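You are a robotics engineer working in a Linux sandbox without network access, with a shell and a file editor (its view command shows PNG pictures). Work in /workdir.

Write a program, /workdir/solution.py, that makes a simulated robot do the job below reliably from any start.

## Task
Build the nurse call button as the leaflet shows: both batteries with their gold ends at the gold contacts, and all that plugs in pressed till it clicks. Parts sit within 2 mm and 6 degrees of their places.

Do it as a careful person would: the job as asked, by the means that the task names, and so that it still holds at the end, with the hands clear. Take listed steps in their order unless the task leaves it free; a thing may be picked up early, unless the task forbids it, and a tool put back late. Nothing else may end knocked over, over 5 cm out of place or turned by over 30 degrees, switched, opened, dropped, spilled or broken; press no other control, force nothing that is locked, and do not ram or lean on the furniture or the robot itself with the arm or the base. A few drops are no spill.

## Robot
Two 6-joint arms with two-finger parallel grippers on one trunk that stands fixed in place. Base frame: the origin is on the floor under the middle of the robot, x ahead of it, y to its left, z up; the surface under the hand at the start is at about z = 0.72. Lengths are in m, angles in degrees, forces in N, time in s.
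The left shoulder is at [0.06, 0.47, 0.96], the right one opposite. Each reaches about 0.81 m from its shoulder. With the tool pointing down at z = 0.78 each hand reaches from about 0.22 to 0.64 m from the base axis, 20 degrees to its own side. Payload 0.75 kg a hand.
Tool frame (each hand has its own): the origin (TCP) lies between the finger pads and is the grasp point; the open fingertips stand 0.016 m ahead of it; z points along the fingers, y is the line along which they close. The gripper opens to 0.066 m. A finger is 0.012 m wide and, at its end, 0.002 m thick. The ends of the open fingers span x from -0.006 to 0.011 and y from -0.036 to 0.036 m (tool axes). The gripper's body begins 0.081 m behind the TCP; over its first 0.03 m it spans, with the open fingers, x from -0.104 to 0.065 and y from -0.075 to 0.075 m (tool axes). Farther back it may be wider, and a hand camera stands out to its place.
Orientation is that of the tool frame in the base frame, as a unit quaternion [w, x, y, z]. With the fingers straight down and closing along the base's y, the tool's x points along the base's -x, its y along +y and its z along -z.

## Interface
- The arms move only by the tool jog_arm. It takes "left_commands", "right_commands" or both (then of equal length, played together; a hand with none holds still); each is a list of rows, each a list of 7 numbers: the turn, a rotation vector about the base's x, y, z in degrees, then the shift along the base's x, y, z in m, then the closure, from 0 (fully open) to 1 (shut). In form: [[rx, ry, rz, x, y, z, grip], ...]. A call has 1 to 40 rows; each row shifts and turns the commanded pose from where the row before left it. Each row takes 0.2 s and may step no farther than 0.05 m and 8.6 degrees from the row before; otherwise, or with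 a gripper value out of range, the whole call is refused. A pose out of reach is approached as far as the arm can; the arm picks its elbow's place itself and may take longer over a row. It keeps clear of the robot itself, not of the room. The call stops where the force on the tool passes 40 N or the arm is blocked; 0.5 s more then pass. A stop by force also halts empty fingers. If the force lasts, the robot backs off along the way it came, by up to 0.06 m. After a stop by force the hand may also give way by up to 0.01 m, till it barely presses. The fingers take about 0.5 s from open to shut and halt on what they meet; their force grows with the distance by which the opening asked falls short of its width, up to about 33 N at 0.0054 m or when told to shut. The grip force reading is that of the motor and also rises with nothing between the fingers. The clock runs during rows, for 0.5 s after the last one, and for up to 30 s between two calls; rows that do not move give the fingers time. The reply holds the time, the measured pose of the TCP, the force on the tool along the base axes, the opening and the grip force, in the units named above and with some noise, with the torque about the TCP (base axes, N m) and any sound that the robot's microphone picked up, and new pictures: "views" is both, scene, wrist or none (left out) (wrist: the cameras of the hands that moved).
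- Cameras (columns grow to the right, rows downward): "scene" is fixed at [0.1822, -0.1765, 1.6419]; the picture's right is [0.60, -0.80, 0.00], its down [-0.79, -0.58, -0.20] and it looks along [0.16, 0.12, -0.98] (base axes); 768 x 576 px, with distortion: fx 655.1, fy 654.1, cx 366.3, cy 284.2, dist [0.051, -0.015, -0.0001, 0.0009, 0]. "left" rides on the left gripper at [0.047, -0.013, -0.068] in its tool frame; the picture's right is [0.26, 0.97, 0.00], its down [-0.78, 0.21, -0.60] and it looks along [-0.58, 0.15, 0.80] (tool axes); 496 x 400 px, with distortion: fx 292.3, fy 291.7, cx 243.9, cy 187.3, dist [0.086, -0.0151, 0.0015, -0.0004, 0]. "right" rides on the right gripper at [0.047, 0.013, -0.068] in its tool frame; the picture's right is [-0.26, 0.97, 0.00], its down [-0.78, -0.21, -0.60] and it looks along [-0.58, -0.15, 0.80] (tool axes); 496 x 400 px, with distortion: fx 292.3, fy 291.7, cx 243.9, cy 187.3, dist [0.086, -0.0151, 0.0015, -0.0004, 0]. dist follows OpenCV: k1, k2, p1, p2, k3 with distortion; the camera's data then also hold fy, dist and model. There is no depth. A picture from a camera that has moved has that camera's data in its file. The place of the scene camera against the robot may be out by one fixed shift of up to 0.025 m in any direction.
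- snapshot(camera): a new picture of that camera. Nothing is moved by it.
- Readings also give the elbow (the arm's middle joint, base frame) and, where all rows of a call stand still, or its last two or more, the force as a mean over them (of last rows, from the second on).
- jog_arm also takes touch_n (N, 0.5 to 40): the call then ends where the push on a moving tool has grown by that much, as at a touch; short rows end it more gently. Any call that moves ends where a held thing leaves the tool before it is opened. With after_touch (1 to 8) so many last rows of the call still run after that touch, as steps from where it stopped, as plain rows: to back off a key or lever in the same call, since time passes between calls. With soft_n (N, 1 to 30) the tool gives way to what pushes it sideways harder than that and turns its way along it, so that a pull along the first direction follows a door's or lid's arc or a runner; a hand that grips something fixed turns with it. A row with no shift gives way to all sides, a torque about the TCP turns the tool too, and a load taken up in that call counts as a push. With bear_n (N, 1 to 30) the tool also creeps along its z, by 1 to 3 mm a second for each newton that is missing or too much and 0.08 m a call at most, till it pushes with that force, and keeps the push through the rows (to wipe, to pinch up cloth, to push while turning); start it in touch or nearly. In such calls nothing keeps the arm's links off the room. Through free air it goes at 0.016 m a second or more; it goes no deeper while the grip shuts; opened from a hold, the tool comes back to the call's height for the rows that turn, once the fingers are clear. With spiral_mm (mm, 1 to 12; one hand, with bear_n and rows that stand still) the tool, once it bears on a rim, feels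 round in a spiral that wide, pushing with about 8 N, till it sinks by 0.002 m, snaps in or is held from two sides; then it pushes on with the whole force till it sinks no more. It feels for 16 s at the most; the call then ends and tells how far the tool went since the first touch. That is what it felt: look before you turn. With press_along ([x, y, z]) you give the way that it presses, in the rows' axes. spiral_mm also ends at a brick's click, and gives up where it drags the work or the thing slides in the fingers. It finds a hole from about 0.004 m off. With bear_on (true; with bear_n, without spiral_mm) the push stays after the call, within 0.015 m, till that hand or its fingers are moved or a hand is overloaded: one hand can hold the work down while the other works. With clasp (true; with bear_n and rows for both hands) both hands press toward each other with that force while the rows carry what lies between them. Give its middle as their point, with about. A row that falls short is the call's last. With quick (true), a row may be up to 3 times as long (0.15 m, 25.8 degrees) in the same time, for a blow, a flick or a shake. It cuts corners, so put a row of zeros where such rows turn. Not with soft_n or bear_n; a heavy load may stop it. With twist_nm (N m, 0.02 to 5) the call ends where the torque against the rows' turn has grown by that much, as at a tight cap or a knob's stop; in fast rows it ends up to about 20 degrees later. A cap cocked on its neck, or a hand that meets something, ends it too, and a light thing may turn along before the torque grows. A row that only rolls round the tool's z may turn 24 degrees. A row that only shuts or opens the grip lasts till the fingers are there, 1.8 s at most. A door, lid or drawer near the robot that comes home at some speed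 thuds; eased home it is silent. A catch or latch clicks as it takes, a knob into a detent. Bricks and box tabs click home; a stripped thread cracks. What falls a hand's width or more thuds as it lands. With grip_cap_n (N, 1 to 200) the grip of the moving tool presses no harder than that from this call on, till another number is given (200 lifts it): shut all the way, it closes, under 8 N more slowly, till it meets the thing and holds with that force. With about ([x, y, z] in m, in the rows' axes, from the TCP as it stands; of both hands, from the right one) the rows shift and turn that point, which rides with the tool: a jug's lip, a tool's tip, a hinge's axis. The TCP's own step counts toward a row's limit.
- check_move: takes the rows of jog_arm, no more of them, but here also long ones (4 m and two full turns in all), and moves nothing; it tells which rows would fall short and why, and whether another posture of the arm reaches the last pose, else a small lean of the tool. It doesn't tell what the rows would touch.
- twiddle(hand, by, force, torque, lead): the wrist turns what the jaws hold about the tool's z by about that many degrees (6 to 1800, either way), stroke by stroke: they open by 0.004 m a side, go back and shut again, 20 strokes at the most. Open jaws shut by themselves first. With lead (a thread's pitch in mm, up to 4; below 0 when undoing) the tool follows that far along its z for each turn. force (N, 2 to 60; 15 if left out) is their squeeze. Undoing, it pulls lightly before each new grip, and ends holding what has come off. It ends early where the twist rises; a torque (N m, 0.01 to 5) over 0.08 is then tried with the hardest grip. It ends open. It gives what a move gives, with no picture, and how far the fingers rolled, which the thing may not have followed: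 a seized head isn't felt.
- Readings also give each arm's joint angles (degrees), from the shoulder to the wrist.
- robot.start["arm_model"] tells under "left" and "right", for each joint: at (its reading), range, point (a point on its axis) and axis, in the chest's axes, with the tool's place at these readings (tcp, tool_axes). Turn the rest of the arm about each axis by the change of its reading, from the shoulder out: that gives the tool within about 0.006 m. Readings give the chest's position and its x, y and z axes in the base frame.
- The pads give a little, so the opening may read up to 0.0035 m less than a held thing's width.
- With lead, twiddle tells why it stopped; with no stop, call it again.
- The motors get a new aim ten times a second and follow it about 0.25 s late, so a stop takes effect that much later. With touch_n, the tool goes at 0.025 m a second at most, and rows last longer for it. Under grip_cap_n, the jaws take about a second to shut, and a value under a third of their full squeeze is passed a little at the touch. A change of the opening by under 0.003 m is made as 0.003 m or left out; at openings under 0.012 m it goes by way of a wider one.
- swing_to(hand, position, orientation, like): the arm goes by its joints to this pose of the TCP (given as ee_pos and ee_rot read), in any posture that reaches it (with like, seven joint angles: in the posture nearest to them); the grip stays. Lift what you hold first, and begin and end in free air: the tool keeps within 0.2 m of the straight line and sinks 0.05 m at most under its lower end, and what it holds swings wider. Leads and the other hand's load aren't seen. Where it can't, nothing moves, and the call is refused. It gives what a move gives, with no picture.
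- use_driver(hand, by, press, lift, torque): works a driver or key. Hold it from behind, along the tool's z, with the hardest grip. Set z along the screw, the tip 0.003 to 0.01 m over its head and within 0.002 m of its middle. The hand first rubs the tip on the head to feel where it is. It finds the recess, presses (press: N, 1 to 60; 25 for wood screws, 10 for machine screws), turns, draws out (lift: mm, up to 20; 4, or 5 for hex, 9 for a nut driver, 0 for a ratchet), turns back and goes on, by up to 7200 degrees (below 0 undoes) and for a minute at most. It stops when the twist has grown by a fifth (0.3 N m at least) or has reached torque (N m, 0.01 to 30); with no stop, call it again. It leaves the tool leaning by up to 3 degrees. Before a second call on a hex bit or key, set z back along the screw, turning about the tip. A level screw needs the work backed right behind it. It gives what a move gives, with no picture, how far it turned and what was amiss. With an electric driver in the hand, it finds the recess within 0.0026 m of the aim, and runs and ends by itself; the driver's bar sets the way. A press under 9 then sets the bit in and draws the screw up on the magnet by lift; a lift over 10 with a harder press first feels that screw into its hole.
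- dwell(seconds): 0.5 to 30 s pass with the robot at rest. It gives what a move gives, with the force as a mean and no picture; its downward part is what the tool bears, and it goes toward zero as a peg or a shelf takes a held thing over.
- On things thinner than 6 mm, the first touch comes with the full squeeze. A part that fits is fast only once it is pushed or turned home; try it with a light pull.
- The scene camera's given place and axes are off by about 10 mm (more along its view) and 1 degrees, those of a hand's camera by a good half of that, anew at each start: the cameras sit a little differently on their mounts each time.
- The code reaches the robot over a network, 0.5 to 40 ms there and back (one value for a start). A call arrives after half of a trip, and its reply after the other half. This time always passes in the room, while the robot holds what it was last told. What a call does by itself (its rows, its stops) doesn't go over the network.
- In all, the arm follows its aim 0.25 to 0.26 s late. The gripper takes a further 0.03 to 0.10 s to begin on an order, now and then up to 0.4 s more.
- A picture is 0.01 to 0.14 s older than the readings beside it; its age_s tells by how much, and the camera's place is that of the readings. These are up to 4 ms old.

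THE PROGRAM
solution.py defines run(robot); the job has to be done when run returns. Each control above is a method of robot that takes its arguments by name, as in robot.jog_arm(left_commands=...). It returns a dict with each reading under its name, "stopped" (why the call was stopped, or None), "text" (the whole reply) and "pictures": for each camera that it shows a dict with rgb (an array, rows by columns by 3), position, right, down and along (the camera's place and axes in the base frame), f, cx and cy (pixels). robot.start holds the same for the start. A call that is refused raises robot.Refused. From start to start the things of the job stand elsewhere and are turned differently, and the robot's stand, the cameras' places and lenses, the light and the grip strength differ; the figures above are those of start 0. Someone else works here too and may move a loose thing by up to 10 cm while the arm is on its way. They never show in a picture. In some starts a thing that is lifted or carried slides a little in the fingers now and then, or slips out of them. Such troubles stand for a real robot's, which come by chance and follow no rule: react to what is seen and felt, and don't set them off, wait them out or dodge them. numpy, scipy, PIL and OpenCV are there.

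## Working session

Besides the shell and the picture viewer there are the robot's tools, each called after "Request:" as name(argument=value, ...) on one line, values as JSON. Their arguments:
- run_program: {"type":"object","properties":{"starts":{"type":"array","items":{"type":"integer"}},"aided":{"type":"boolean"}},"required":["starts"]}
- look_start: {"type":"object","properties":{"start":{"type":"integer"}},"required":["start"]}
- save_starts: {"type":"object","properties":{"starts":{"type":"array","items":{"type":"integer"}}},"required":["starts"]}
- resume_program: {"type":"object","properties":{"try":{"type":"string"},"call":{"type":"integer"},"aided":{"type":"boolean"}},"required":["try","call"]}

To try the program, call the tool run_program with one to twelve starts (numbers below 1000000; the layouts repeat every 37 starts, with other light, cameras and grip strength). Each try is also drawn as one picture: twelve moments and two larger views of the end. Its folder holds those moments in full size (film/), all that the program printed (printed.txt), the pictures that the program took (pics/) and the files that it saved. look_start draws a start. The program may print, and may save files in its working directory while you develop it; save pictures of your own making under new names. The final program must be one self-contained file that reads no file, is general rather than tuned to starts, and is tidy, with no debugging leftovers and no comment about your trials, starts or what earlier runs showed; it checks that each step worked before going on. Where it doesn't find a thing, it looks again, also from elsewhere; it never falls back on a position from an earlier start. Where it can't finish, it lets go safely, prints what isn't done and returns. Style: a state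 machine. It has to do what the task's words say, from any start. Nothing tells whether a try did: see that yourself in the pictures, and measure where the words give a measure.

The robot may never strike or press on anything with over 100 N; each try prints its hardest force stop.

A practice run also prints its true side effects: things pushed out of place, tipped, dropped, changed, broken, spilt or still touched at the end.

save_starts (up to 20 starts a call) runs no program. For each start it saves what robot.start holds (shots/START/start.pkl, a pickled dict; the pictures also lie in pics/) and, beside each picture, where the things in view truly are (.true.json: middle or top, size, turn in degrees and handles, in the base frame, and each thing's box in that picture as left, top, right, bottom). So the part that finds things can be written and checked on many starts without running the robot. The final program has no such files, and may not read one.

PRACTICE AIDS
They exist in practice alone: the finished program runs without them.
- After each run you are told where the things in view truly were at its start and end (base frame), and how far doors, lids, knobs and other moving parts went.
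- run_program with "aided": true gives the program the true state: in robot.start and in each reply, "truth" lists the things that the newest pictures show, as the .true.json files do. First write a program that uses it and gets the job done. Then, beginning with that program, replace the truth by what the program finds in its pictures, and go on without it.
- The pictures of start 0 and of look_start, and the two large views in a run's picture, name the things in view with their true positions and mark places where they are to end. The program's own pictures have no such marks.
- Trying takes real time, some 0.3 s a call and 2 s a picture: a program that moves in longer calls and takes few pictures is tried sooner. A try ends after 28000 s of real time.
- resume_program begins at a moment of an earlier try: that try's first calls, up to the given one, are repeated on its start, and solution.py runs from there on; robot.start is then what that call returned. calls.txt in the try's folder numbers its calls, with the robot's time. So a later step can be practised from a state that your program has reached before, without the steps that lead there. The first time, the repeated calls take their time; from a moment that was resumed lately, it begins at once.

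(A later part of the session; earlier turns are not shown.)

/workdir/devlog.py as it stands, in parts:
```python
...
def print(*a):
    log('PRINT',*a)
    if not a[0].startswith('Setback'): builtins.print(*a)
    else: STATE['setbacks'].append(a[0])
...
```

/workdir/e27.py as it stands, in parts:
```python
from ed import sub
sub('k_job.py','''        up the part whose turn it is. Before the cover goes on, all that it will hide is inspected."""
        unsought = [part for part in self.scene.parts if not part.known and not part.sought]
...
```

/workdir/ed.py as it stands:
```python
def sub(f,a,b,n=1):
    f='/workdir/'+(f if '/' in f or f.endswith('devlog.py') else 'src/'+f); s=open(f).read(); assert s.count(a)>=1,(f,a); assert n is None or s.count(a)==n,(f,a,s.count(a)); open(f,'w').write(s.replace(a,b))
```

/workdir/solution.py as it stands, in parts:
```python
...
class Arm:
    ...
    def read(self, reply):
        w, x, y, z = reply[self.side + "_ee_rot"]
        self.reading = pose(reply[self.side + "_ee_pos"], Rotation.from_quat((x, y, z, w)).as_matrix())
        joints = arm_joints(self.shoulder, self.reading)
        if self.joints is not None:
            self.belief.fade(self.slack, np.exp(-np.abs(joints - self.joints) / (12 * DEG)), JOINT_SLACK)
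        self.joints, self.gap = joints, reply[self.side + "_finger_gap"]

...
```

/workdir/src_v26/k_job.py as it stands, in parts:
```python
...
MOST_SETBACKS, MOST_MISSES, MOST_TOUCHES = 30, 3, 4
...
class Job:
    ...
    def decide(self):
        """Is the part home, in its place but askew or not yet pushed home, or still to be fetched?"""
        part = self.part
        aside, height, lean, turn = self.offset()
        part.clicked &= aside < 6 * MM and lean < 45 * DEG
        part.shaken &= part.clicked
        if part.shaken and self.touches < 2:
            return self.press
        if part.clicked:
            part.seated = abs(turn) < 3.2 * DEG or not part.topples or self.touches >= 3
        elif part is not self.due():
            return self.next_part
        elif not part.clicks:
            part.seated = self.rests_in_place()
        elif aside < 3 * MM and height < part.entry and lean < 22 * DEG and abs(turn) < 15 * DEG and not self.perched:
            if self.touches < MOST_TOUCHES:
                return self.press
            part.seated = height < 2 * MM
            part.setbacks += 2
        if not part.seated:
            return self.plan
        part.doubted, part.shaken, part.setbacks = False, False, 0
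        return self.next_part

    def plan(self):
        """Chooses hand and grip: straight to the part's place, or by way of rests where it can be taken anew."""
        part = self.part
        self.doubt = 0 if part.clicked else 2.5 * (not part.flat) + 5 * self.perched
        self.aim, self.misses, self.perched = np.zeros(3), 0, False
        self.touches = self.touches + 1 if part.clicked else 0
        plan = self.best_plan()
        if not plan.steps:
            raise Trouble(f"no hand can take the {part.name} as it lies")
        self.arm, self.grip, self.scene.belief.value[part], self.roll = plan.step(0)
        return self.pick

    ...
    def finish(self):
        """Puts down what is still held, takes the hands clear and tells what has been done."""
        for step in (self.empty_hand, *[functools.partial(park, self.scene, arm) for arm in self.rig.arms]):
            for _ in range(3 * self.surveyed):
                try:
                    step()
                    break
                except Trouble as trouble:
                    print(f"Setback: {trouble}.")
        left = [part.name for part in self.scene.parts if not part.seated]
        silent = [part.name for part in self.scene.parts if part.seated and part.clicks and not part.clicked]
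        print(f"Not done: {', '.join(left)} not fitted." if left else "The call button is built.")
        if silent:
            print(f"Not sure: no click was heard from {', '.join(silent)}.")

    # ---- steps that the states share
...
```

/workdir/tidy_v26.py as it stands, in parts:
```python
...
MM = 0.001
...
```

Request:
run_program(starts=[1012,1013,1014,1015,1016,1017,1018,1019,1020,1021])

```text
start 1012: the program ran to its end; ended at 1744 s after 1034 calls; force stops 0; side effects: none; picture: runs/052_start1012/film.png
truly, at the start (base frame, m): circuit board middle [0.445, 0.2, 0.741], turned -90.0 degrees; signal lamp middle [0.282, 0.145, 0.736], turned -162.0 degrees; round buzzer middle [0.305, 0.177, 0.735], turned 97.0 degrees; push switch middle [0.345, 0.111, 0.736], turned 25.0 degrees; radio module middle [0.239, 0.13, 0.735], turned -170.0 degrees; battery cell middle [0.279, -0.169, 0.736], turned 41.0 degrees; battery cell middle [0.339, -0.121, 0.736], turned -77.0 degrees; call unit cover middle [0.29, 0.015, 0.742], turned -90.0 degrees; round call key middle [0.361, -0.185, 0.737], turned -23.0 degrees; lamp lens middle [0.356, -0.235, 0.737], turned -112.0 degrees; call button leaflet middle [0.595, 0.015, 0.853], turned -90.0 degrees; call unit back middle [0.41, 0.015, 0.739], turned -90.0 degrees; purple work board middle [0.36, 0.015, 0.728], turned -90.0 degrees
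truly, at the end (base frame, m): circuit board middle [0.409, 0.045, 0.743], turned -90.0 degrees; signal lamp middle [0.408, 0.08, 0.748], turned 160.0 degrees; push switch middle [0.409, 0.028, 0.748], turned 92.0 degrees; radio module middle [0.404, 0.005, 0.747], turned -89.0 degrees; call unit cover middle [0.405, 0.015, 0.75], turned -87.0 degrees; round call key middle [0.404, 0.027, 0.767], turned 131.0 degrees; lamp lens middle [0.402, 0.079, 0.768], turned 24.0 degrees
Setback: the radio is not where it was.
Setback: the buzzer is not where it was.
Setback: the lamp is not where it was.
Setback: the cover does not go in.
The call button is built.
Not sure: no click was heard from cover.

start 1013: the program ran to its end; ended at 1158 s after 633 calls; force stops 0; side effects: none; picture: runs/052_start1013/film.png
truly, at the start (base frame, m): circuit board middle [0.545, 0.05, 0.741], turned -90.0 degrees; signal lamp middle [0.574, -0.121, 0.736], turned -10.0 degrees; round buzzer middle [0.465, 0.03, 0.735], turned -94.0 degrees; push switch middle [0.455, -0.073, 0.736], turned 146.0 degrees; radio module middle [0.371, -0.25, 0.735], turned 149.0 degrees; battery cell middle [0.558, -0.33, 0.736], turned -146.0 degrees; battery cell middle [0.337, -0.154, 0.736], turned 103.0 degrees; call unit cover middle [0.389, 0.017, 0.742], turned -90.0 degrees; round call key middle [0.399, -0.17, 0.737], turned 109.0 degrees; lamp lens middle [0.343, -0.366, 0.737], turned -172.0 degrees; purple work board middle [0.46, -0.135, 0.728], turned -90.0 degrees; call unit back middle [0.51, -0.135, 0.739], turned -90.0 degrees; call button leaflet middle [0.695, -0.135, 0.853], turned -90.0 degrees
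truly, at the end (base frame, m): circuit board middle [0.509, -0.108, 0.743], turned -90.0 degrees; round buzzer middle [0.509, -0.097, 0.747], turned -133.0 degrees; call unit cover middle [0.509, -0.136, 0.748], turned -90.0 degrees; round call key middle [0.509, -0.124, 0.764], turned 154.0 degrees; lamp lens middle [0.509, -0.072, 0.764], turned 7.0 degrees
Setback: the battery is nowhere to be seen.
Setback: the right arm was stopped.
The call button is built.

start 1014: the program ran to its end; ended at 1464 s after 756 calls; force stops 0; side effects: none; picture: runs/052_start1014/film.png
truly, at the start (base frame, m): circuit board middle [0.545, 0.25, 0.741], turned -90.0 degrees; signal lamp middle [0.316, 0.315, 0.727], turned -130.0 degrees; round buzzer middle [0.441, 0.211, 0.735], turned -23.0 degrees; push switch middle [0.503, 0.232, 0.736], turned 39.0 degrees; radio module middle [0.374, 0.143, 0.735], turned 10.0 degrees; battery cell middle [0.549, -0.066, 0.736], turned 44.0 degrees; battery cell middle [0.475, -0.154, 0.736], turned 92.0 degrees; call unit cover middle [0.408, -0.08, 0.742], turned 82.0 degrees; round call key middle [0.334, -0.215, 0.737], turned 121.0 degrees; lamp lens middle [0.305, 0.155, 0.73], turned -69.0 degrees; purple work board middle [0.46, 0.065, 0.728], turned -90.0 degrees; call unit back middle [0.51, 0.065, 0.739], turned -90.0 degrees; call button leaflet middle [0.695, 0.065, 0.853], turned -90.0 degrees
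truly, at the end (base frame, m): call unit cover middle [0.509, 0.066, 0.748], turned -90.0 degrees; round call key middle [0.509, 0.078, 0.764], turned -103.0 degrees; lamp lens middle [0.509, 0.13, 0.764], turned 139.0 degrees
Setback: the battery is not where it was.
Setback: the battery is not where it was.
The call button is built.

start 1015: the program ran to its end; ended at 1246 s after 675 calls; force stops 0; side effects: none; picture: runs/052_start1015/film.png
truly, at the start (base frame, m): circuit board middle [0.495, 0.1, 0.741], turned -90.0 degrees; signal lamp middle [0.288, 0.096, 0.736], turned -96.0 degrees; round buzzer middle [0.365, 0.084, 0.735], turned 108.0 degrees; push switch middle [0.41, 0.105, 0.736], turned -90.0 degrees; radio module middle [0.299, 0.055, 0.735], turned 114.0 degrees; battery cell middle [0.476, -0.312, 0.736], turned 35.0 degrees; battery cell middle [0.425, -0.292, 0.736], turned -90.0 degrees; call unit cover middle [0.324, -0.072, 0.742], turned -65.0 degrees; round call key middle [0.286, -0.294, 0.737], turned -37.0 degrees; lamp lens middle [0.488, -0.196, 0.737], turned 66.0 degrees; purple work board middle [0.41, -0.085, 0.728], turned -90.0 degrees; call unit back middle [0.46, -0.085, 0.739], turned -90.0 degrees; call button leaflet middle [0.645, -0.085, 0.853], turned -90.0 degrees
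truly, at the end (base frame, m): circuit board middle [0.459, -0.057, 0.743], turned -90.0 degrees; signal lamp middle [0.459, -0.022, 0.748], turned -81.0 degrees; radio module middle [0.454, -0.097, 0.747], turned -91.0 degrees; battery cell middle [0.471, -0.139, 0.745], turned -90.0 degrees; battery cell middle [0.447, -0.139, 0.745], turned -90.0 degrees; call unit cover middle [0.459, -0.086, 0.748], turned -90.0 degrees; round call key middle [0.459, -0.074, 0.764], turned 5.0 degrees; lamp lens middle [0.459, -0.022, 0.764], turned -139.0 degrees
Setback: the radio is not where it was.
The call button is built.

start 1016: the program ran to its end; ended at 1196 s after 622 calls; force stops 0; side effects: none; picture: runs/052_start1016/film.png
truly, at the start (base frame, m): circuit board middle [0.495, 0.1, 0.741], turned -90.0 degrees; signal lamp middle [0.307, 0.036, 0.736], turned -147.0 degrees; round buzzer middle [0.392, 0.086, 0.735], turned -5.0 degrees; push switch middle [0.405, -0.048, 0.736], turned 53.0 degrees; radio module middle [0.478, 0.19, 0.735], turned -144.0 degrees; battery cell middle [0.51, -0.28, 0.736], turned -57.0 degrees; battery cell middle [0.333, -0.335, 0.736], turned -107.0 degrees; call unit cover middle [0.34, -0.085, 0.742], turned -90.0 degrees; round call key middle [0.359, -0.22, 0.737], turned 16.0 degrees; lamp lens middle [0.303, -0.196, 0.737], turned -118.0 degrees; purple work board middle [0.41, -0.085, 0.728], turned -90.0 degrees; call unit back middle [0.46, -0.085, 0.739], turned -90.0 degrees; call button leaflet middle [0.649, -0.094, 0.853], turned -90.0 degrees
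truly, at the end (base frame, m): circuit board middle [0.459, -0.057, 0.743], turned -90.0 degrees; signal lamp middle [0.459, -0.022, 0.748], turned -167.0 degrees; round buzzer middle [0.459, -0.046, 0.747], turned -43.0 degrees; push switch middle [0.459, -0.074, 0.748], turned -90.0 degrees; call unit cover middle [0.459, -0.086, 0.748], turned -90.0 degrees; round call key middle [0.459, -0.074, 0.764], turned 92.0 degrees; lamp lens middle [0.459, -0.022, 0.764], turned 105.0 degrees
Setback: the lamp is not where it was.
Setback: the lamp is not where it was.
The call button is built.

start 1017: the program ran to its end; ended at 1285 s after 678 calls; force stops 0; side effects: none; picture: runs/052_start1017/film.png
truly, at the start (base frame, m): circuit board middle [0.495, 0.2, 0.741], turned -90.0 degrees; signal lamp middle [0.344, 0.148, 0.736], turned -144.0 degrees; round buzzer middle [0.409, -0.03, 0.735], turned 176.0 degrees; push switch middle [0.45, 0.202, 0.736], turned -111.0 degrees; radio module middle [0.543, 0.256, 0.735], turned 0.0 degrees; battery cell middle [0.516, 0.058, 0.736], turned -103.0 degrees; battery cell middle [0.521, -0.038, 0.736], turned -84.0 degrees; call unit cover middle [0.34, 0.015, 0.742], turned -90.0 degrees; round call key middle [0.284, -0.263, 0.737], turned -41.0 degrees; lamp lens middle [0.26, -0.119, 0.729], turned -90.0 degrees; purple work board middle [0.41, 0.015, 0.728], turned -90.0 degrees; call unit back middle [0.46, 0.015, 0.739], turned -90.0 degrees; call button leaflet middle [0.645, 0.015, 0.853], turned -90.0 degrees
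truly, at the end (base frame, m): circuit board middle [0.459, 0.044, 0.743], turned -90.0 degrees; push switch middle [0.459, 0.027, 0.748], turned -1.0 degrees; radio module middle [0.454, 0.004, 0.747], turned -89.0 degrees; call unit cover middle [0.459, 0.015, 0.748], turned -90.0 degrees; round call key middle [0.459, 0.027, 0.764], turned 112.0 degrees; lamp lens middle [0.459, 0.079, 0.764], turned -85.0 degrees
Setback: the radio is not where it was.
The call button is built.

start 1018: the program ran to its end; ended at 1358 s after 735 calls; force stops 0; side effects: none; picture: runs/052_start1018/film.png
truly, at the start (base frame, m): circuit board middle [0.545, 0.2, 0.741], turned -90.0 degrees; signal lamp middle [0.557, 0.126, 0.736], turned -89.0 degrees; round buzzer middle [0.428, 0.046, 0.735], turned 83.0 degrees; push switch middle [0.503, 0.193, 0.736], turned 25.0 degrees; radio module middle [0.476, 0.245, 0.735], turned -56.0 degrees; battery cell middle [0.42, -0.096, 0.736], turned 54.0 degrees; battery cell middle [0.482, -0.167, 0.736], turned -177.0 degrees; call unit cover middle [0.349, 0.017, 0.742], turned -86.0 degrees; round call key middle [0.531, -0.213, 0.737], turned 53.0 degrees; lamp lens middle [0.409, -0.185, 0.737], turned -123.0 degrees; purple work board middle [0.46, 0.015, 0.728], turned -90.0 degrees; call unit back middle [0.51, 0.015, 0.739], turned -90.0 degrees; call button leaflet middle [0.696, 0.006, 0.853], turned -90.0 degrees
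truly, at the end (base frame, m): call unit cover middle [0.51, 0.015, 0.748], turned -90.0 degrees; round call key middle [0.51, 0.027, 0.764], turned 18.0 degrees; lamp lens middle [0.51, 0.079, 0.764], turned 170.0 degrees
Setback: the lamp is not where it was.
Setback: the part slipped out of the left hand.
The call button is built.

start 1019: the program ran to its end; ended at 1340 s after 711 calls; force stops 0; side effects: none; picture: runs/052_start1019/film.png
truly, at the start (base frame, m): circuit board middle [0.495, 0.05, 0.741], turned -90.0 degrees; signal lamp middle [0.267, 0.135, 0.727], turned -176.0 degrees; round buzzer middle [0.382, -0.005, 0.735], turned 141.0 degrees; push switch middle [0.362, 0.051, 0.736], turned 95.0 degrees; radio module middle [0.361, 0.124, 0.735], turned -10.0 degrees; battery cell middle [0.468, -0.279, 0.736], turned -75.0 degrees; battery cell middle [0.442, -0.356, 0.736], turned 180.0 degrees; call unit cover middle [0.34, -0.135, 0.742], turned -90.0 degrees; round call key middle [0.264, 0.011, 0.733], turned 137.0 degrees; lamp lens middle [0.283, -0.357, 0.737], turned 149.0 degrees; call unit back middle [0.46, -0.135, 0.739], turned -90.0 degrees; purple work board middle [0.41, -0.135, 0.728], turned -90.0 degrees; call button leaflet middle [0.652, -0.129, 0.853], turned -90.0 degrees
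truly, at the end (base frame, m): call unit cover middle [0.459, -0.136, 0.748], turned -90.0 degrees; round call key middle [0.459, -0.124, 0.764], turned -95.0 degrees; lamp lens middle [0.459, -0.072, 0.764], turned -76.0 degrees; purple work board middle [0.41, -0.136, 0.728], turned -90.0 degrees; call unit back middle [0.459, -0.136, 0.739], turned -90.0 degrees
The call button is built.

start 1020: the program ran to its end; ended at 1152 s after 600 calls; force stops 0; side effects: none; picture: runs/052_start1020/film.png
truly, at the start (base frame, m): circuit board middle [0.545, 0.2, 0.741], turned -90.0 degrees; signal lamp middle [0.562, 0.281, 0.736], turned -4.0 degrees; round buzzer middle [0.465, 0.15, 0.735], turned -90.0 degrees; push switch middle [0.427, -0.019, 0.736], turned -20.0 degrees; radio module middle [0.431, 0.286, 0.735], turned -176.0 degrees; battery cell middle [0.342, -0.073, 0.736], turned -151.0 degrees; battery cell middle [0.334, -0.145, 0.736], turned 136.0 degrees; call unit cover middle [0.382, 0.103, 0.742], turned 69.0 degrees; round call key middle [0.524, -0.223, 0.737], turned 144.0 degrees; lamp lens middle [0.349, -0.023, 0.737], turned 159.0 degrees; purple work board middle [0.46, 0.015, 0.728], turned -90.0 degrees; call unit back middle [0.51, 0.015, 0.739], turned -90.0 degrees; call button leaflet middle [0.698, 0.014, 0.853], turned -90.0 degrees; plaster box middle [0.46, -0.065, 0.526], turned -90.0 degrees; swab box middle [0.46, -0.185, 0.529], turned -90.0 degrees
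truly, at the end (base frame, m): call unit cover middle [0.51, 0.015, 0.748], turned -90.0 degrees; round call key middle [0.51, 0.027, 0.764], turned 175.0 degrees; lamp lens middle [0.51, 0.079, 0.764], turned 173.0 degrees
Setback: the radio is not where it was.
The call button is built.

start 1021: the program ran to its end; ended at 1277 s after 699 calls; force stops 0; side effects: none; picture: runs/052_start1021/film.png
truly, at the start (base frame, m): circuit board middle [0.545, 0.2, 0.741], turned -90.0 degrees; signal lamp middle [0.393, 0.149, 0.736], turned -42.0 degrees; round buzzer middle [0.497, 0.154, 0.735], turned 47.0 degrees; push switch middle [0.443, 0.142, 0.736], turned -173.0 degrees; radio module middle [0.33, 0.226, 0.735], turned -150.0 degrees; battery cell middle [0.554, -0.192, 0.736], turned -5.0 degrees; battery cell middle [0.45, -0.218, 0.736], turned -54.0 degrees; call unit cover middle [0.419, 0.257, 0.742], turned -92.0 degrees; round call key middle [0.419, -0.115, 0.737], turned 89.0 degrees; lamp lens middle [0.347, -0.226, 0.737], turned 73.0 degrees; purple work board middle [0.46, 0.015, 0.728], turned -90.0 degrees; call unit back middle [0.51, 0.015, 0.739], turned -90.0 degrees; call button leaflet middle [0.695, 0.026, 0.853], turned -90.0 degrees
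truly, at the end (base frame, m): call unit cover middle [0.51, 0.015, 0.748], turned -90.0 degrees; round call key middle [0.51, 0.027, 0.764], turned -161.0 degrees; lamp lens middle [0.51, 0.079, 0.764], turned -169.0 degrees
The call button is built.
```

```bash
cd /workdir && export OMP_NUM_THREADS=1 OPENBLAS_NUM_THREADS=1; cat ver.sh; (./ver.sh 052 > ver052.txt 2>&1 &) ; ls runs/052_start1012/pics | grep png | tail -110 | tr '\n' ' '; sed -n 1,3p runs/052_start1012/calls.txt
```

```text
#!/bin/bash
cd /workdir; export OMP_NUM_THREADS=1 OPENBLAS_NUM_THREADS=1
R=($(ls runs | grep "^$1_")); n=$(( (${#R[@]}+1)/2 ))
python ver.py v/p.png ${R[@]:0:$n} > /tmp/p.txt 2>&1 & python ver.py v/q.png ${R[@]:$n} > /tmp/q.txt 2>&1; wait; cat /tmp/p.txt /tmp/q.txt
python -c "
import cv2,numpy as np
a,b=cv2.imread('v/p.png'),cv2.imread('v/q.png'); b=np.pad(b,((0,len(a)-len(b)),(0,0),(0,0))); cv2.imwrite('v/a.png',np.hstack([a,b]))"
335_left.png 337_left.png 338_left.png 340_left.png 342_left.png 358_left.png 361_left.png 363_left.png 378_left.png 380_left.png 382_left.png 400_left.png 402_left.png 404_left.png 406_left.png 422_left.png 424_left.png 426_left.png 452_left.png 454_left.png 455_left.png 458_left.png 460_left.png 482_left.png 484_left.png 486_left.png 501_left.png 503_left.png 505_left.png 521_left.png 523_left.png 526_left.png 546_left.png 549_right.png 551_right.png 553_right.png 565_right.png 567_right.png 569_right.png 585_right.png 587_right.png 589_right.png 591_right.png 601_right.png 603_right.png 605_right.png 624_right.png 626_right.png 628_right.png 630_right.png 632_right.png 637_left.png 639_left.png 654_left.png 656_left.png 658_left.png 660_left.png 662_left.png 664_left.png 666_left.png 682_left.png 684_left.png 686_left.png 711_left.png 713_left.png 714_left.png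 716_left.png 718_left.png 746_left.png 748_left.png 749_left.png 751_left.png 753_left.png 778_left.png 780_left.png 782_left.png 784_left.png 797_left.png 799_left.png 802_right.png 804_right.png 806_right.png 808_right.png 810_right.png 812_right.png 814_right.png 816_right.png 818_right.png 821_left.png 825_right.png 827_right.png 829_right.png 841_right.png 843_right.png 845_right.png 875_right.png 878_left.png 904_left.png 907_right.png 928_right.png 931_left.png 954_left.png 956_left.png 979_left.png 983_right.png 985_right.png 987_right.png 995_right.png 997_right.png 999_right.png 1 1.6 s snapshot
2 3.7 s jog_arm
3 4.5 s swing_to
```

View /workdir/runs/052_start1012/film.png

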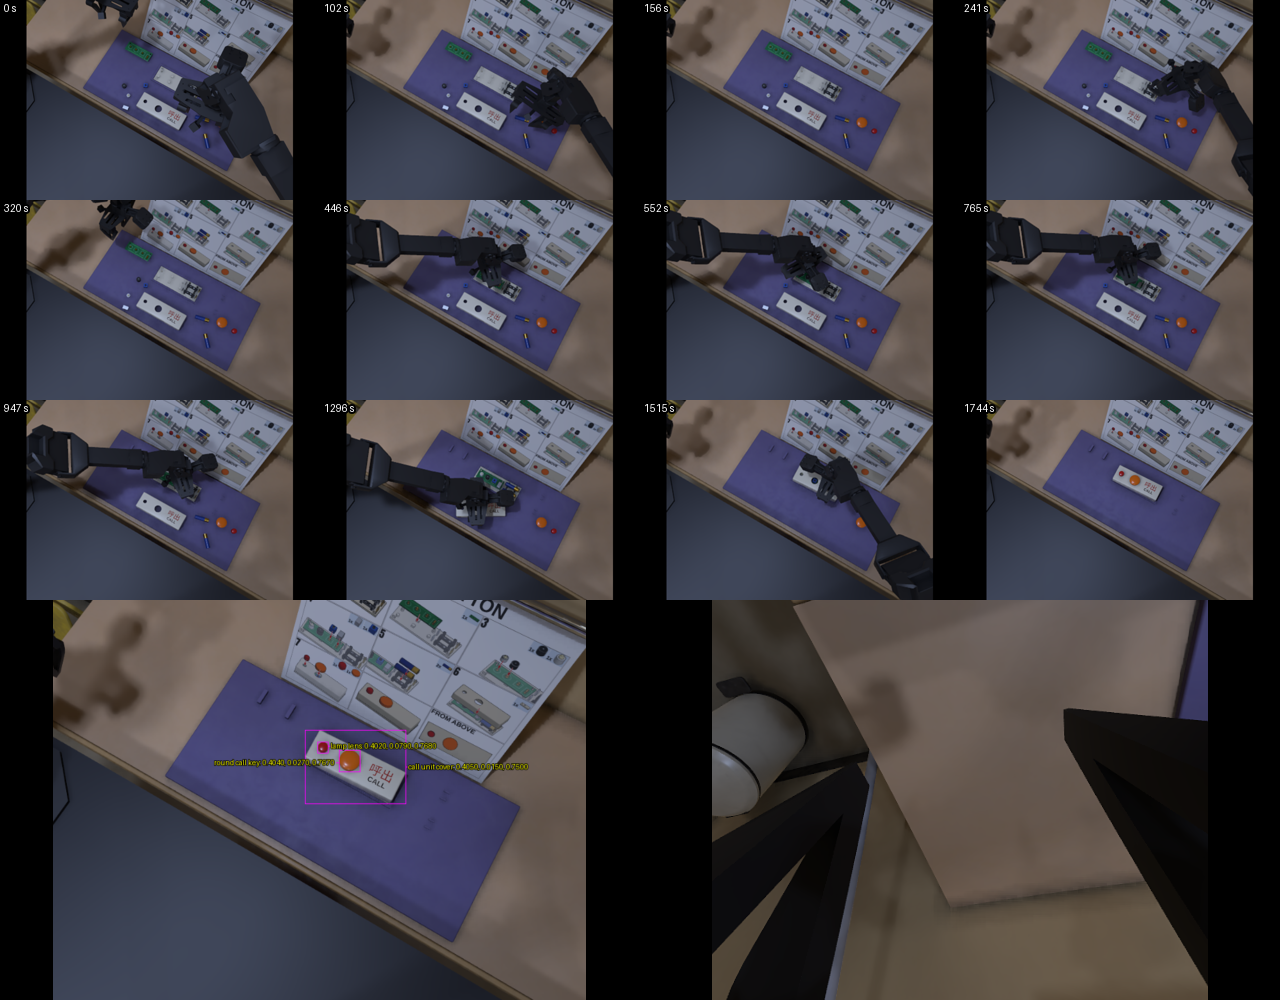

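```bash
cd /workdir && python - <<'E'
import cv2,numpy as np,glob
ims=[]
for n in (660,682,686,711,713,718,746,753,778,797,818,827,845,875,878,904,907,928,956,979):
    f=glob.glob(f'runs/052_start1012/pics/{n}_*.png')[0]; im=cv2.imread(f).astype(float); im=(255*(im/np.percentile(im,99.5)).clip(0,1)**.8).astype(np.uint8)
    im=cv2.resize(im,(372,300),interpolation=cv2.INTER_AREA); cv2.putText(im,f.split('/')[-1][:-4],(3,14),0,.5,(0,255,255),1); ims.append(im)
cv2.imwrite('v/b.png',np.vstack([np.hstack(ims[i:i+5]) for i in range(0,20,5)]))
E
sed -n '684,714p;843,880p' runs/052_start1012/calls.txt | awk '{printf "%s:%s ", $1,$2}'; grep -n "^COVER" -A16 src/c_models.py | cut -c1-140; grep -n "^BACK" -A14 src/c_models.py | cut -c1-140
```

```text
684:1223.4 685:1224.5 686:1225.6 687:1226.8 688:1227.9 689:1229.0 690:1230.2 691:1231.3 692:1232.4 693:1233.6 694:1234.7 695:1235.8 696:1237.0 697:1238.3 698:1239.6 699:1241.0 700:1242.3 701:1243.2 702:1243.2 703:1244.8 704:1244.8 705:1245.0 706:1246.8 707:1246.8 708:1248.5 709:1248.5 710:1249.8 711:1251.0 712:1252.1 713:1253.2 714:1254.3 843:1465.1 844:1466.2 845:1467.4 846:1468.7 847:1470.0 848:1471.4 849:1472.7 850:1474.0 851:1475.4 852:1476.7 853:1478.0 854:1479.2 855:1481.1 856:1482.4 857:1482.5 858:1488.7 859:1494.8 860:1494.8 861:1496.1 862:1497.3 863:1498.4 864:1499.5 865:1500.7 866:1501.8 867:1502.9 868:1504.1 869:1505.4 870:1506.7 871:1508.1 872:1509.4 873:1510.7 874:1512.0 875:1513.4 876:1514.7 877:1515.8 878:1517.8 879:1518.9 880:1518.9 61:COVER = [box("white", 0, 0, (0, COVER_TOP - 0.7), 170, 57.7),
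62-         disc("hole", -12, 0, (COVER_TOP - 2.4, COVER_TOP), 24.5, HOLLOW),
63-         disc("hole", -64.4, 0, (COVER_TOP - 2.4, COVER_TOP), 12.1, HOLLOW)]
64-LENS = [disc("red", 0, 0, (0, 5.4), 12), disc("red", 0, 0, (5.4, 13.9), 17.75), dome("red", 13.9, 3.1, 17.65)]
65-KEY = [disc("orange", 0, 0, (0, 5.2), 23.7), disc("orange", 0, 0, (5.2, 14.6), 35.7), dome("orange", 14.6, 2.4, 35.6)]
66-
67-
68-# ---------------------------------------------------------------- the hand, in its tool frame
69-
70-WIDEST = 0.066
71-FINGERTIP = np.array([3.5, 0, 16]) * MM
72-FINGER_SECTIONS = np.array([  # z; x from, to; y from, to beyond half the opening
73-    (16, -1.5, 8.45, -0.08, 1.57), (-14, -12.2, 14.5, 2.9, 14.8), (-56, -28, 33, 6.5, 30)])
74-HAND_BODY = [box("black", -4, 0, (-108, -75), 52, 150, MUTE), box("black", -78, 0, (-135, -86), 50, 50, MUTE),
75-             box("black", 52, 0, (-92, -64), 28, 52, MUTE), box("black", 0, 0, (-250, -115), 75, 85, MUTE)]
76-HAND_BOUNDS = [box("black", 2.5, 0, (0, 16), 17, 72), box("black", -19.5, 0, (-111, -81), 169, 150)]
77-
54:BACK, BOARD = back_solids(), board_solids()
55-LAMP = [disc("white", 0, 0, (0, 10), 12.7), dome("cream", 10.2, 4, 8.3), disc("hole", 0, 0, (-0.05, 0), 6.5)]
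56-LAMP_IN_HAND = [disc("white", 0, 0, (0, 10), 12.7, SHINY), dome("cream", 10.2, 4, 8.3, MUTE)]
57-BUZZER = [disc("glossy", 0, 0, (0, 11.7), 15.7), disc("grey", 0, 0, (11.7, 11.75), 2.8)]
58-SWITCH = [box("blue", 0, 0, (0, 11), 14, 14), disc("black", 0, 0, (11, 13.7), 6.3)]
59-RADIO = [box("grey", 0, 0, (0, 12), 12, 20, SHINY)]
60-BATTERY = [rod("blue", (-25, 10.1), 13.8), rod("gold", (10.1, 25), 13.8)]
61-COVER = [box("white", 0, 0, (0, COVER_TOP - 0.7), 170, 57.7),
62-         disc("hole", -12, 0, (COVER_TOP - 2.4, COVER_TOP), 24.5, HOLLOW),
63-         disc("hole", -64.4, 0, (COVER_TOP - 2.4, COVER_TOP), 12.1, HOLLOW)]
64-LENS = [disc("red", 0, 0, (0, 5.4), 12), disc("red", 0, 0, (5.4, 13.9), 17.75), dome("red", 13.9, 3.1, 17.65)]
65-KEY = [disc("orange", 0, 0, (0, 5.2), 23.7), disc("orange", 0, 0, (5.2, 14.6), 35.7), dome("orange", 14.6, 2.4, 35.6)]
66-
67-
68-# ---------------------------------------------------------------- the hand, in its tool frame
```

View /workdir/v/b.png

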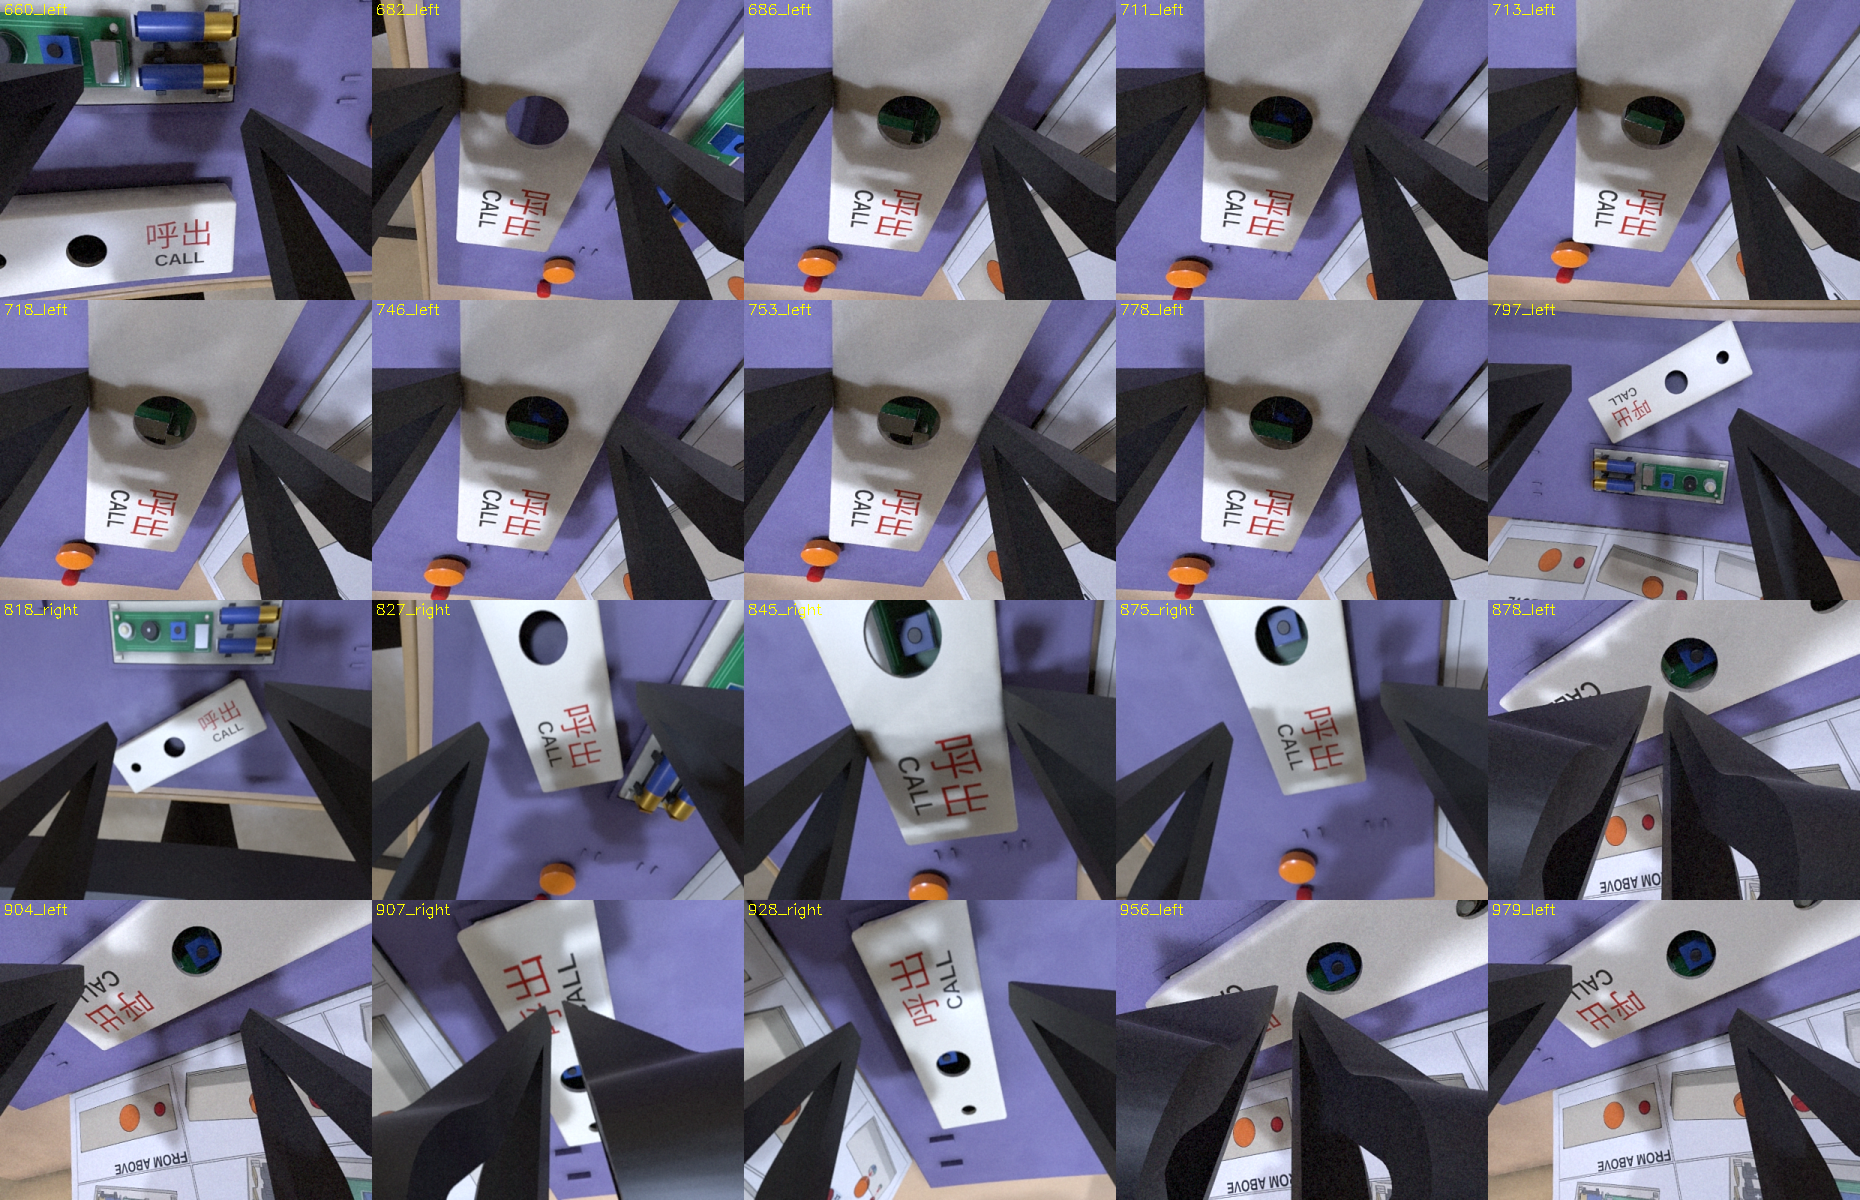

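```bash
cd /workdir && cat > e28.py <<'E'
from ed import sub
sub('k_job.py','''        """Is the part home, in its place but askew or not yet pushed home, or still to be fetched?"""
''','''        """Is the part home, in its place but askew or not yet pushed home, or still to be fetched? One that does
        not click however it is pressed is taken off again, and left as it is only after many such rounds."""
''')
sub('k_job.py','''            part.seated = height < 2 * MM
''','''            part.seated = height < 2 * MM and part.setbacks > MOST_SETBACKS / 2
''')
sub('k_job.py','''        self.doubt = 0 if part.clicked else 2.5 * (not part.flat) + 5 * self.perched
''','''        jammed = self.touches >= MOST_TOUCHES
        self.doubt = 0 if part.clicked else 2.5 * (not part.flat) + 5 * self.perched + 20 * jammed
''')
sub('k_job.py','''        print(f"Not done: {', '.join(left)} not fitted." if left else "The call button is built.")
        if silent:
            print(f"Not sure: no click was heard from {', '.join(silent)}.")
''','''        for fault, names in (("not fitted", left), ("in place, but no click was heard", silent)):
            if names:
                print(f"Not done: {', '.join(names)} {fault}.")
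        if not left and not silent:
            print("The call button is built.")
''')
E
python e28.py; cat src/[a-y]_*.py > tidy_v27.py; python -m py_compile tidy_v27.py; python lint.py tidy_v27.py; diff tidy_v26.py tidy_v27.py; cat ver052.txt; pgrep -f ver.py
```

```text
unused names ['_', '__init__']
unused attrs []
undefined []
  local unused __init__ {'row'}
120 0
130 0
140 0
1974c1974,1975
<         """Is the part home, in its place but askew or not yet pushed home, or still to be fetched?"""
---
>         """Is the part home, in its place but askew or not yet pushed home, or still to be fetched? One that does
>         not click however it is pressed is taken off again, and left as it is only after many such rounds."""
1990c1991
<             part.seated = height < 2 * MM
---
>             part.seated = height < 2 * MM and part.setbacks > MOST_SETBACKS / 2
2000c2001,2002
<         self.doubt = 0 if part.clicked else 2.5 * (not part.flat) + 5 * self.perched
---
>         jammed = self.touches >= MOST_TOUCHES
>         self.doubt = 0 if part.clicked else 2.5 * (not part.flat) + 5 * self.perched + 20 * jammed
2212,2214c2214,2218
<         print(f"Not done: {', '.join(left)} not fitted." if left else "The call button is built.")
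<         if silent:
<             print(f"Not sure: no click was heard from {', '.join(silent)}.")
---
>         for fault, names in (("not fitted", left), ("in place, but no click was heard", silent)):
>             if names:
>                 print(f"Not done: {', '.join(names)} {fault}.")
>         if not left and not silent:
>             print("The call button is built.")
17552
17553
```

```bash
cd /workdir; cat ver052.txt; ls -la v/a.png; cat ver.sh; diff tidy_v26.py tidy_v27.py; cmp solution.py tidy_v26.py; pgrep -af "ver|python" | head
```

```text
-rw-r--r-- 1 agent agent 975332 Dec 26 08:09 v/a.png
#!/bin/bash
cd /workdir; export OMP_NUM_THREADS=1 OPENBLAS_NUM_THREADS=1
R=($(ls runs | grep "^$1_")); n=$(( (${#R[@]}+1)/2 ))
python ver.py v/p.png ${R[@]:0:$n} > /tmp/p.txt 2>&1 & python ver.py v/q.png ${R[@]:$n} > /tmp/q.txt 2>&1; wait; cat /tmp/p.txt /tmp/q.txt
python -c "
import cv2,numpy as np
a,b=cv2.imread('v/p.png'),cv2.imread('v/q.png'); b=np.pad(b,((0,len(a)-len(b)),(0,0),(0,0))); cv2.imwrite('v/a.png',np.hstack([a,b]))"
1974c1974,1975
<         """Is the part home, in its place but askew or not yet pushed home, or still to be fetched?"""
---
>         """Is the part home, in its place but askew or not yet pushed home, or still to be fetched? One that does
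>         not click however it is pressed is taken off again, and left as it is only after many such rounds."""
1990c1991
<             part.seated = height < 2 * MM
---
>             part.seated = height < 2 * MM and part.setbacks > MOST_SETBACKS / 2
2000c2001,2002
<         self.doubt = 0 if part.clicked else 2.5 * (not part.flat) + 5 * self.perched
---
>         jammed = self.touches >= MOST_TOUCHES
>         self.doubt = 0 if part.clicked else 2.5 * (not part.flat) + 5 * self.perched + 20 * jammed
2212,2214c2214,2218
<         print(f"Not done: {', '.join(left)} not fitted." if left else "The call button is built.")
<         if silent:
<             print(f"Not sure: no click was heard from {', '.join(silent)}.")
---
>         for fault, names in (("not fitted", left), ("in place, but no click was heard", silent)):
>             if names:
>                 print(f"Not done: {', '.join(names)} {fault}.")
>         if not left and not silent:
>             print("The call button is built.")
357 [kworker/R-ext4-rsv-conversion]
368 [kworker/R-ext4-rsv-conversion]
17343 [kworker/u8:0-ext4-rsv-conversion]
17544 /bin/bash ./ver.sh 052
```

```bash
cd /workdir; sed -n 1960,2075p tidy_v27.py; sed -n 2195,2240p tidy_v27.py; grep -n "MOST_TOUCHES\|MOST_SETBACKS\|self.touches" tidy_v27.py
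```

```text
            aside = 0.85 * unit(axis * (1, 1, 0))
            views += [self.observe(scene.centre(part), distance, way) for way in (UP - aside, UP + aside)]
            part.known = locate(scene, part, views, scene.centre(part), CONFIRMED)
        if not part.known:
            part.clicked = False
            part.missed_at.append(np.array([spot, scene.centre(part)]))
            review(scene, views[0])
            raise Trouble(f"the {part.name} is not where it was")
        scene.track(views[-1], part)
        self.remember()
        review(scene, views[0], part)
        return self.decide

    def decide(self):
        """Is the part home, in its place but askew or not yet pushed home, or still to be fetched? One that does
        not click however it is pressed is taken off again, and left as it is only after many such rounds."""
        part = self.part
        aside, height, lean, turn = self.offset()
        part.clicked &= aside < 6 * MM and lean < 45 * DEG
        part.shaken &= part.clicked
        if part.shaken and self.touches < 2:
            return self.press
        if part.clicked:
            part.seated = abs(turn) < 3.2 * DEG or not part.topples or self.touches >= 3
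        elif part is not self.due():
            return self.next_part
        elif not part.clicks:
            part.seated = self.rests_in_place()
        elif aside < 3 * MM and height < part.entry and lean < 22 * DEG and abs(turn) < 15 * DEG and not self.perched:
            if self.touches < MOST_TOUCHES:
                return self.press
            part.seated = height < 2 * MM and part.setbacks > MOST_SETBACKS / 2
            part.setbacks += 2
        if not part.seated:
            return self.plan
        part.doubted, part.shaken, part.setbacks = False, False, 0
        return self.next_part

    def plan(self):
        """Chooses hand and grip: straight to the part's place, or by way of rests where it can be taken anew."""
        part = self.part
        jammed = self.touches >= MOST_TOUCHES
        self.doubt = 0 if part.clicked else 2.5 * (not part.flat) + 5 * self.perched + 20 * jammed
        self.aim, self.misses, self.perched = np.zeros(3), 0, False
        self.touches = self.touches + 1 if part.clicked else 0
        plan = self.best_plan()
        if not plan.steps:
            raise Trouble(f"no hand can take the {part.name} as it lies")
        self.arm, self.grip, self.scene.belief.value[part], self.roll = plan.step(0)
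        return self.pick

    def pick(self):
        scene, part, arm, grip = self.scene, self.part, self.arm, self.grip

        def above(height):
            return raised(scene.pose(part) @ grip.tool @ self.roll, height)

        top = apply(scene.pose(part), part.points)[:, 2].max() - apply(above(0), FINGERTIP)[2]
        arm.opening = WIDEST
        travel(scene, arm, above(top + 0.035))
        self.watch()
        arm.opening = widest(scene, part, grip, above(0), (7, 5, 3.5))
        arm.move(above(top + 0.007))
        self.watch()
        arm.settle(above(top + 0.003), 0.9 * MM)
        arm.move(above(0), 0.004)
        if norm(arm.settle(above(0), 0.6 * MM, 9, 0.5)) > 3 * MM:
            raise Trouble(f"the fingers do not get round the {part.name}")
        arm.grip(max(grip.width - 7 * MM, 0))
        self.origin = inv(scene.pose(scene.mat)) @ scene.pose(part)
        scene.take(arm, part, grip)
        if not self.holding():
            self.release()
            raise Trouble(f"the fingers did not close on the {part.name} as they should")
        if part.clicked:
            return self.straighten
        if part.topples and self.stands_in_place():
            return self.withdraw
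        arm.rise(0.03)
        return self.deliver

    def straighten(self):
        """Turns a part that has clicked in askew, without lifting it."""
        scene, part = self.scene, self.part
        straight = nudge(scene.pose(part), np.r_[0, 0, 0, -UP * self.offset()[3]])
        try:
            self.arm.move(straight @ inv(scene.belief.value[part]))
        finally:
            self.release()
        return self.check

    def deliver(self):
        """Chooses where the part goes, as it now sits in the hand."""
        scene, part, hold = self.scene, self.part, copy.copy(self.grip)
        if not self.watch() or self.misses >= MOST_MISSES:
            self.doubt = np.inf
        hold.tool = inv(scene.belief.value[part])
        plan = self.best_plan((self.arm, hold))
        if not plan.steps:
            return self.put_away
        *_, place, play = plan.step(1)
        if len(plan.steps) == 2:
            self.target = inv(scene.seat(part)) @ place
            return self.approach
        self.target = inv(scene.pose(scene.mat)) @ place @ hold.tool @ play @ inv(hold.tool)
        self.target[2, 3] -= apply(self.target, part.points)[:, 2].min()
        return self.set_down

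    def put_away(self):
        """Chooses any free place for the held part, or else the one that it came from."""
        place = let_down(self.scene, self.arm, self.part, gaping(self.grip, 1.5 * MM))
        self.target = self.origin if place is None else inv(self.scene.pose(self.scene.mat)) @ place
        return self.set_down

    def set_down(self):
        scene, arm = self.scene, self.arm
            self.scene.let_go(arm.held)
        if not arm.held and arm.opening < arm.gap - 2 * MM:
            arm.grip(min(arm.gap + 6 * MM, WIDEST))
        low = self.scene.pose(self.scene.mat)[2, 3] + 0.06 - apply(arm.tool(), FINGERTIP)[2]
        if low > 0:
            arm.rise(min(low, 0.015) if arm.held else low)
        return self.deliver if arm.held else self.next_part

    def finish(self):
        """Puts down what is still held, takes the hands clear and tells what has been done."""
        for step in (self.empty_hand, *[functools.partial(park, self.scene, arm) for arm in self.rig.arms]):
            for _ in range(3 * self.surveyed):
                try:
                    step()
                    break
                except Trouble as trouble:
                    print(f"Setback: {trouble}.")
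        left = [part.name for part in self.scene.parts if not part.seated]
        silent = [part.name for part in self.scene.parts if part.seated and part.clicks and not part.clicked]
        for fault, names in (("not fitted", left), ("in place, but no click was heard", silent)):
            if names:
                print(f"Not done: {', '.join(names)} {fault}.")
        if not left and not silent:
            print("The call button is built.")

    # ---- steps that the states share

    def observe(self, spot, distance, direction=UP, arms=None, tries=4):
        self.arm, tool = vantage(self.scene, arms or self.rig.arms, spot, distance, direction)
        self.arm.opening = WIDEST
        travel(self.scene, self.arm, tool)
        return self.scene.survey(self.arm, tries)

    def best_plan(self, held=None):
        luck = functools.partial(self.random.exponential, 0.4 * min(self.part.setbacks, 5))
        return Plan(self.scene, self.part, luck, 2 + 2 * self.relays, self.doubt, held)

    def askew(self, amount):
        return UP + self.random.normal(0, amount, 3) * (1, 1, 0)

    def watch(self):
        """Looks where the part is now, before the fingers or between them; returns whether that shows."""
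        scene, part = self.scene, self.part
        if part.holder and not self.holding(4 * MM):
            raise Slip(f"the {part.name} is no longer in the hand")
        view = scene.look(self.arm)
1826:MOST_SETBACKS, MOST_MISSES, MOST_TOUCHES = 30, 3, 4
1852:        self.relays = self.misses = self.touches = self.doubt = 0
1857:        while state and self.part.setbacks <= MOST_SETBACKS:
1917:            self.part, self.relays, self.misses, self.touches, self.perched = part, 0, 0, 0, False
1980:        if part.shaken and self.touches < 2:
1983:            part.seated = abs(turn) < 3.2 * DEG or not part.topples or self.touches >= 3
1989:            if self.touches < MOST_TOUCHES:
1991:            part.seated = height < 2 * MM and part.setbacks > MOST_SETBACKS / 2
2001:        jammed = self.touches >= MOST_TOUCHES
2004:        self.touches = self.touches + 1 if part.clicked else 0
2082:        if norm(arm.settle(above(0.004), MM, 5, 0.5)) > 5 * MM and self.part.setbacks < MOST_SETBACKS:
2143:        touches = presses(part, (0.1, 0.55, -0.45)[self.touches % 3] * part.radius * (not part.topples))
2147:        self.touches += 1
```

```bash
cd /workdir; cp tidy_v27.py solution.py; python -c "import ast;ast.parse(open('solution.py').read())"
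```

```text
(no output)
```

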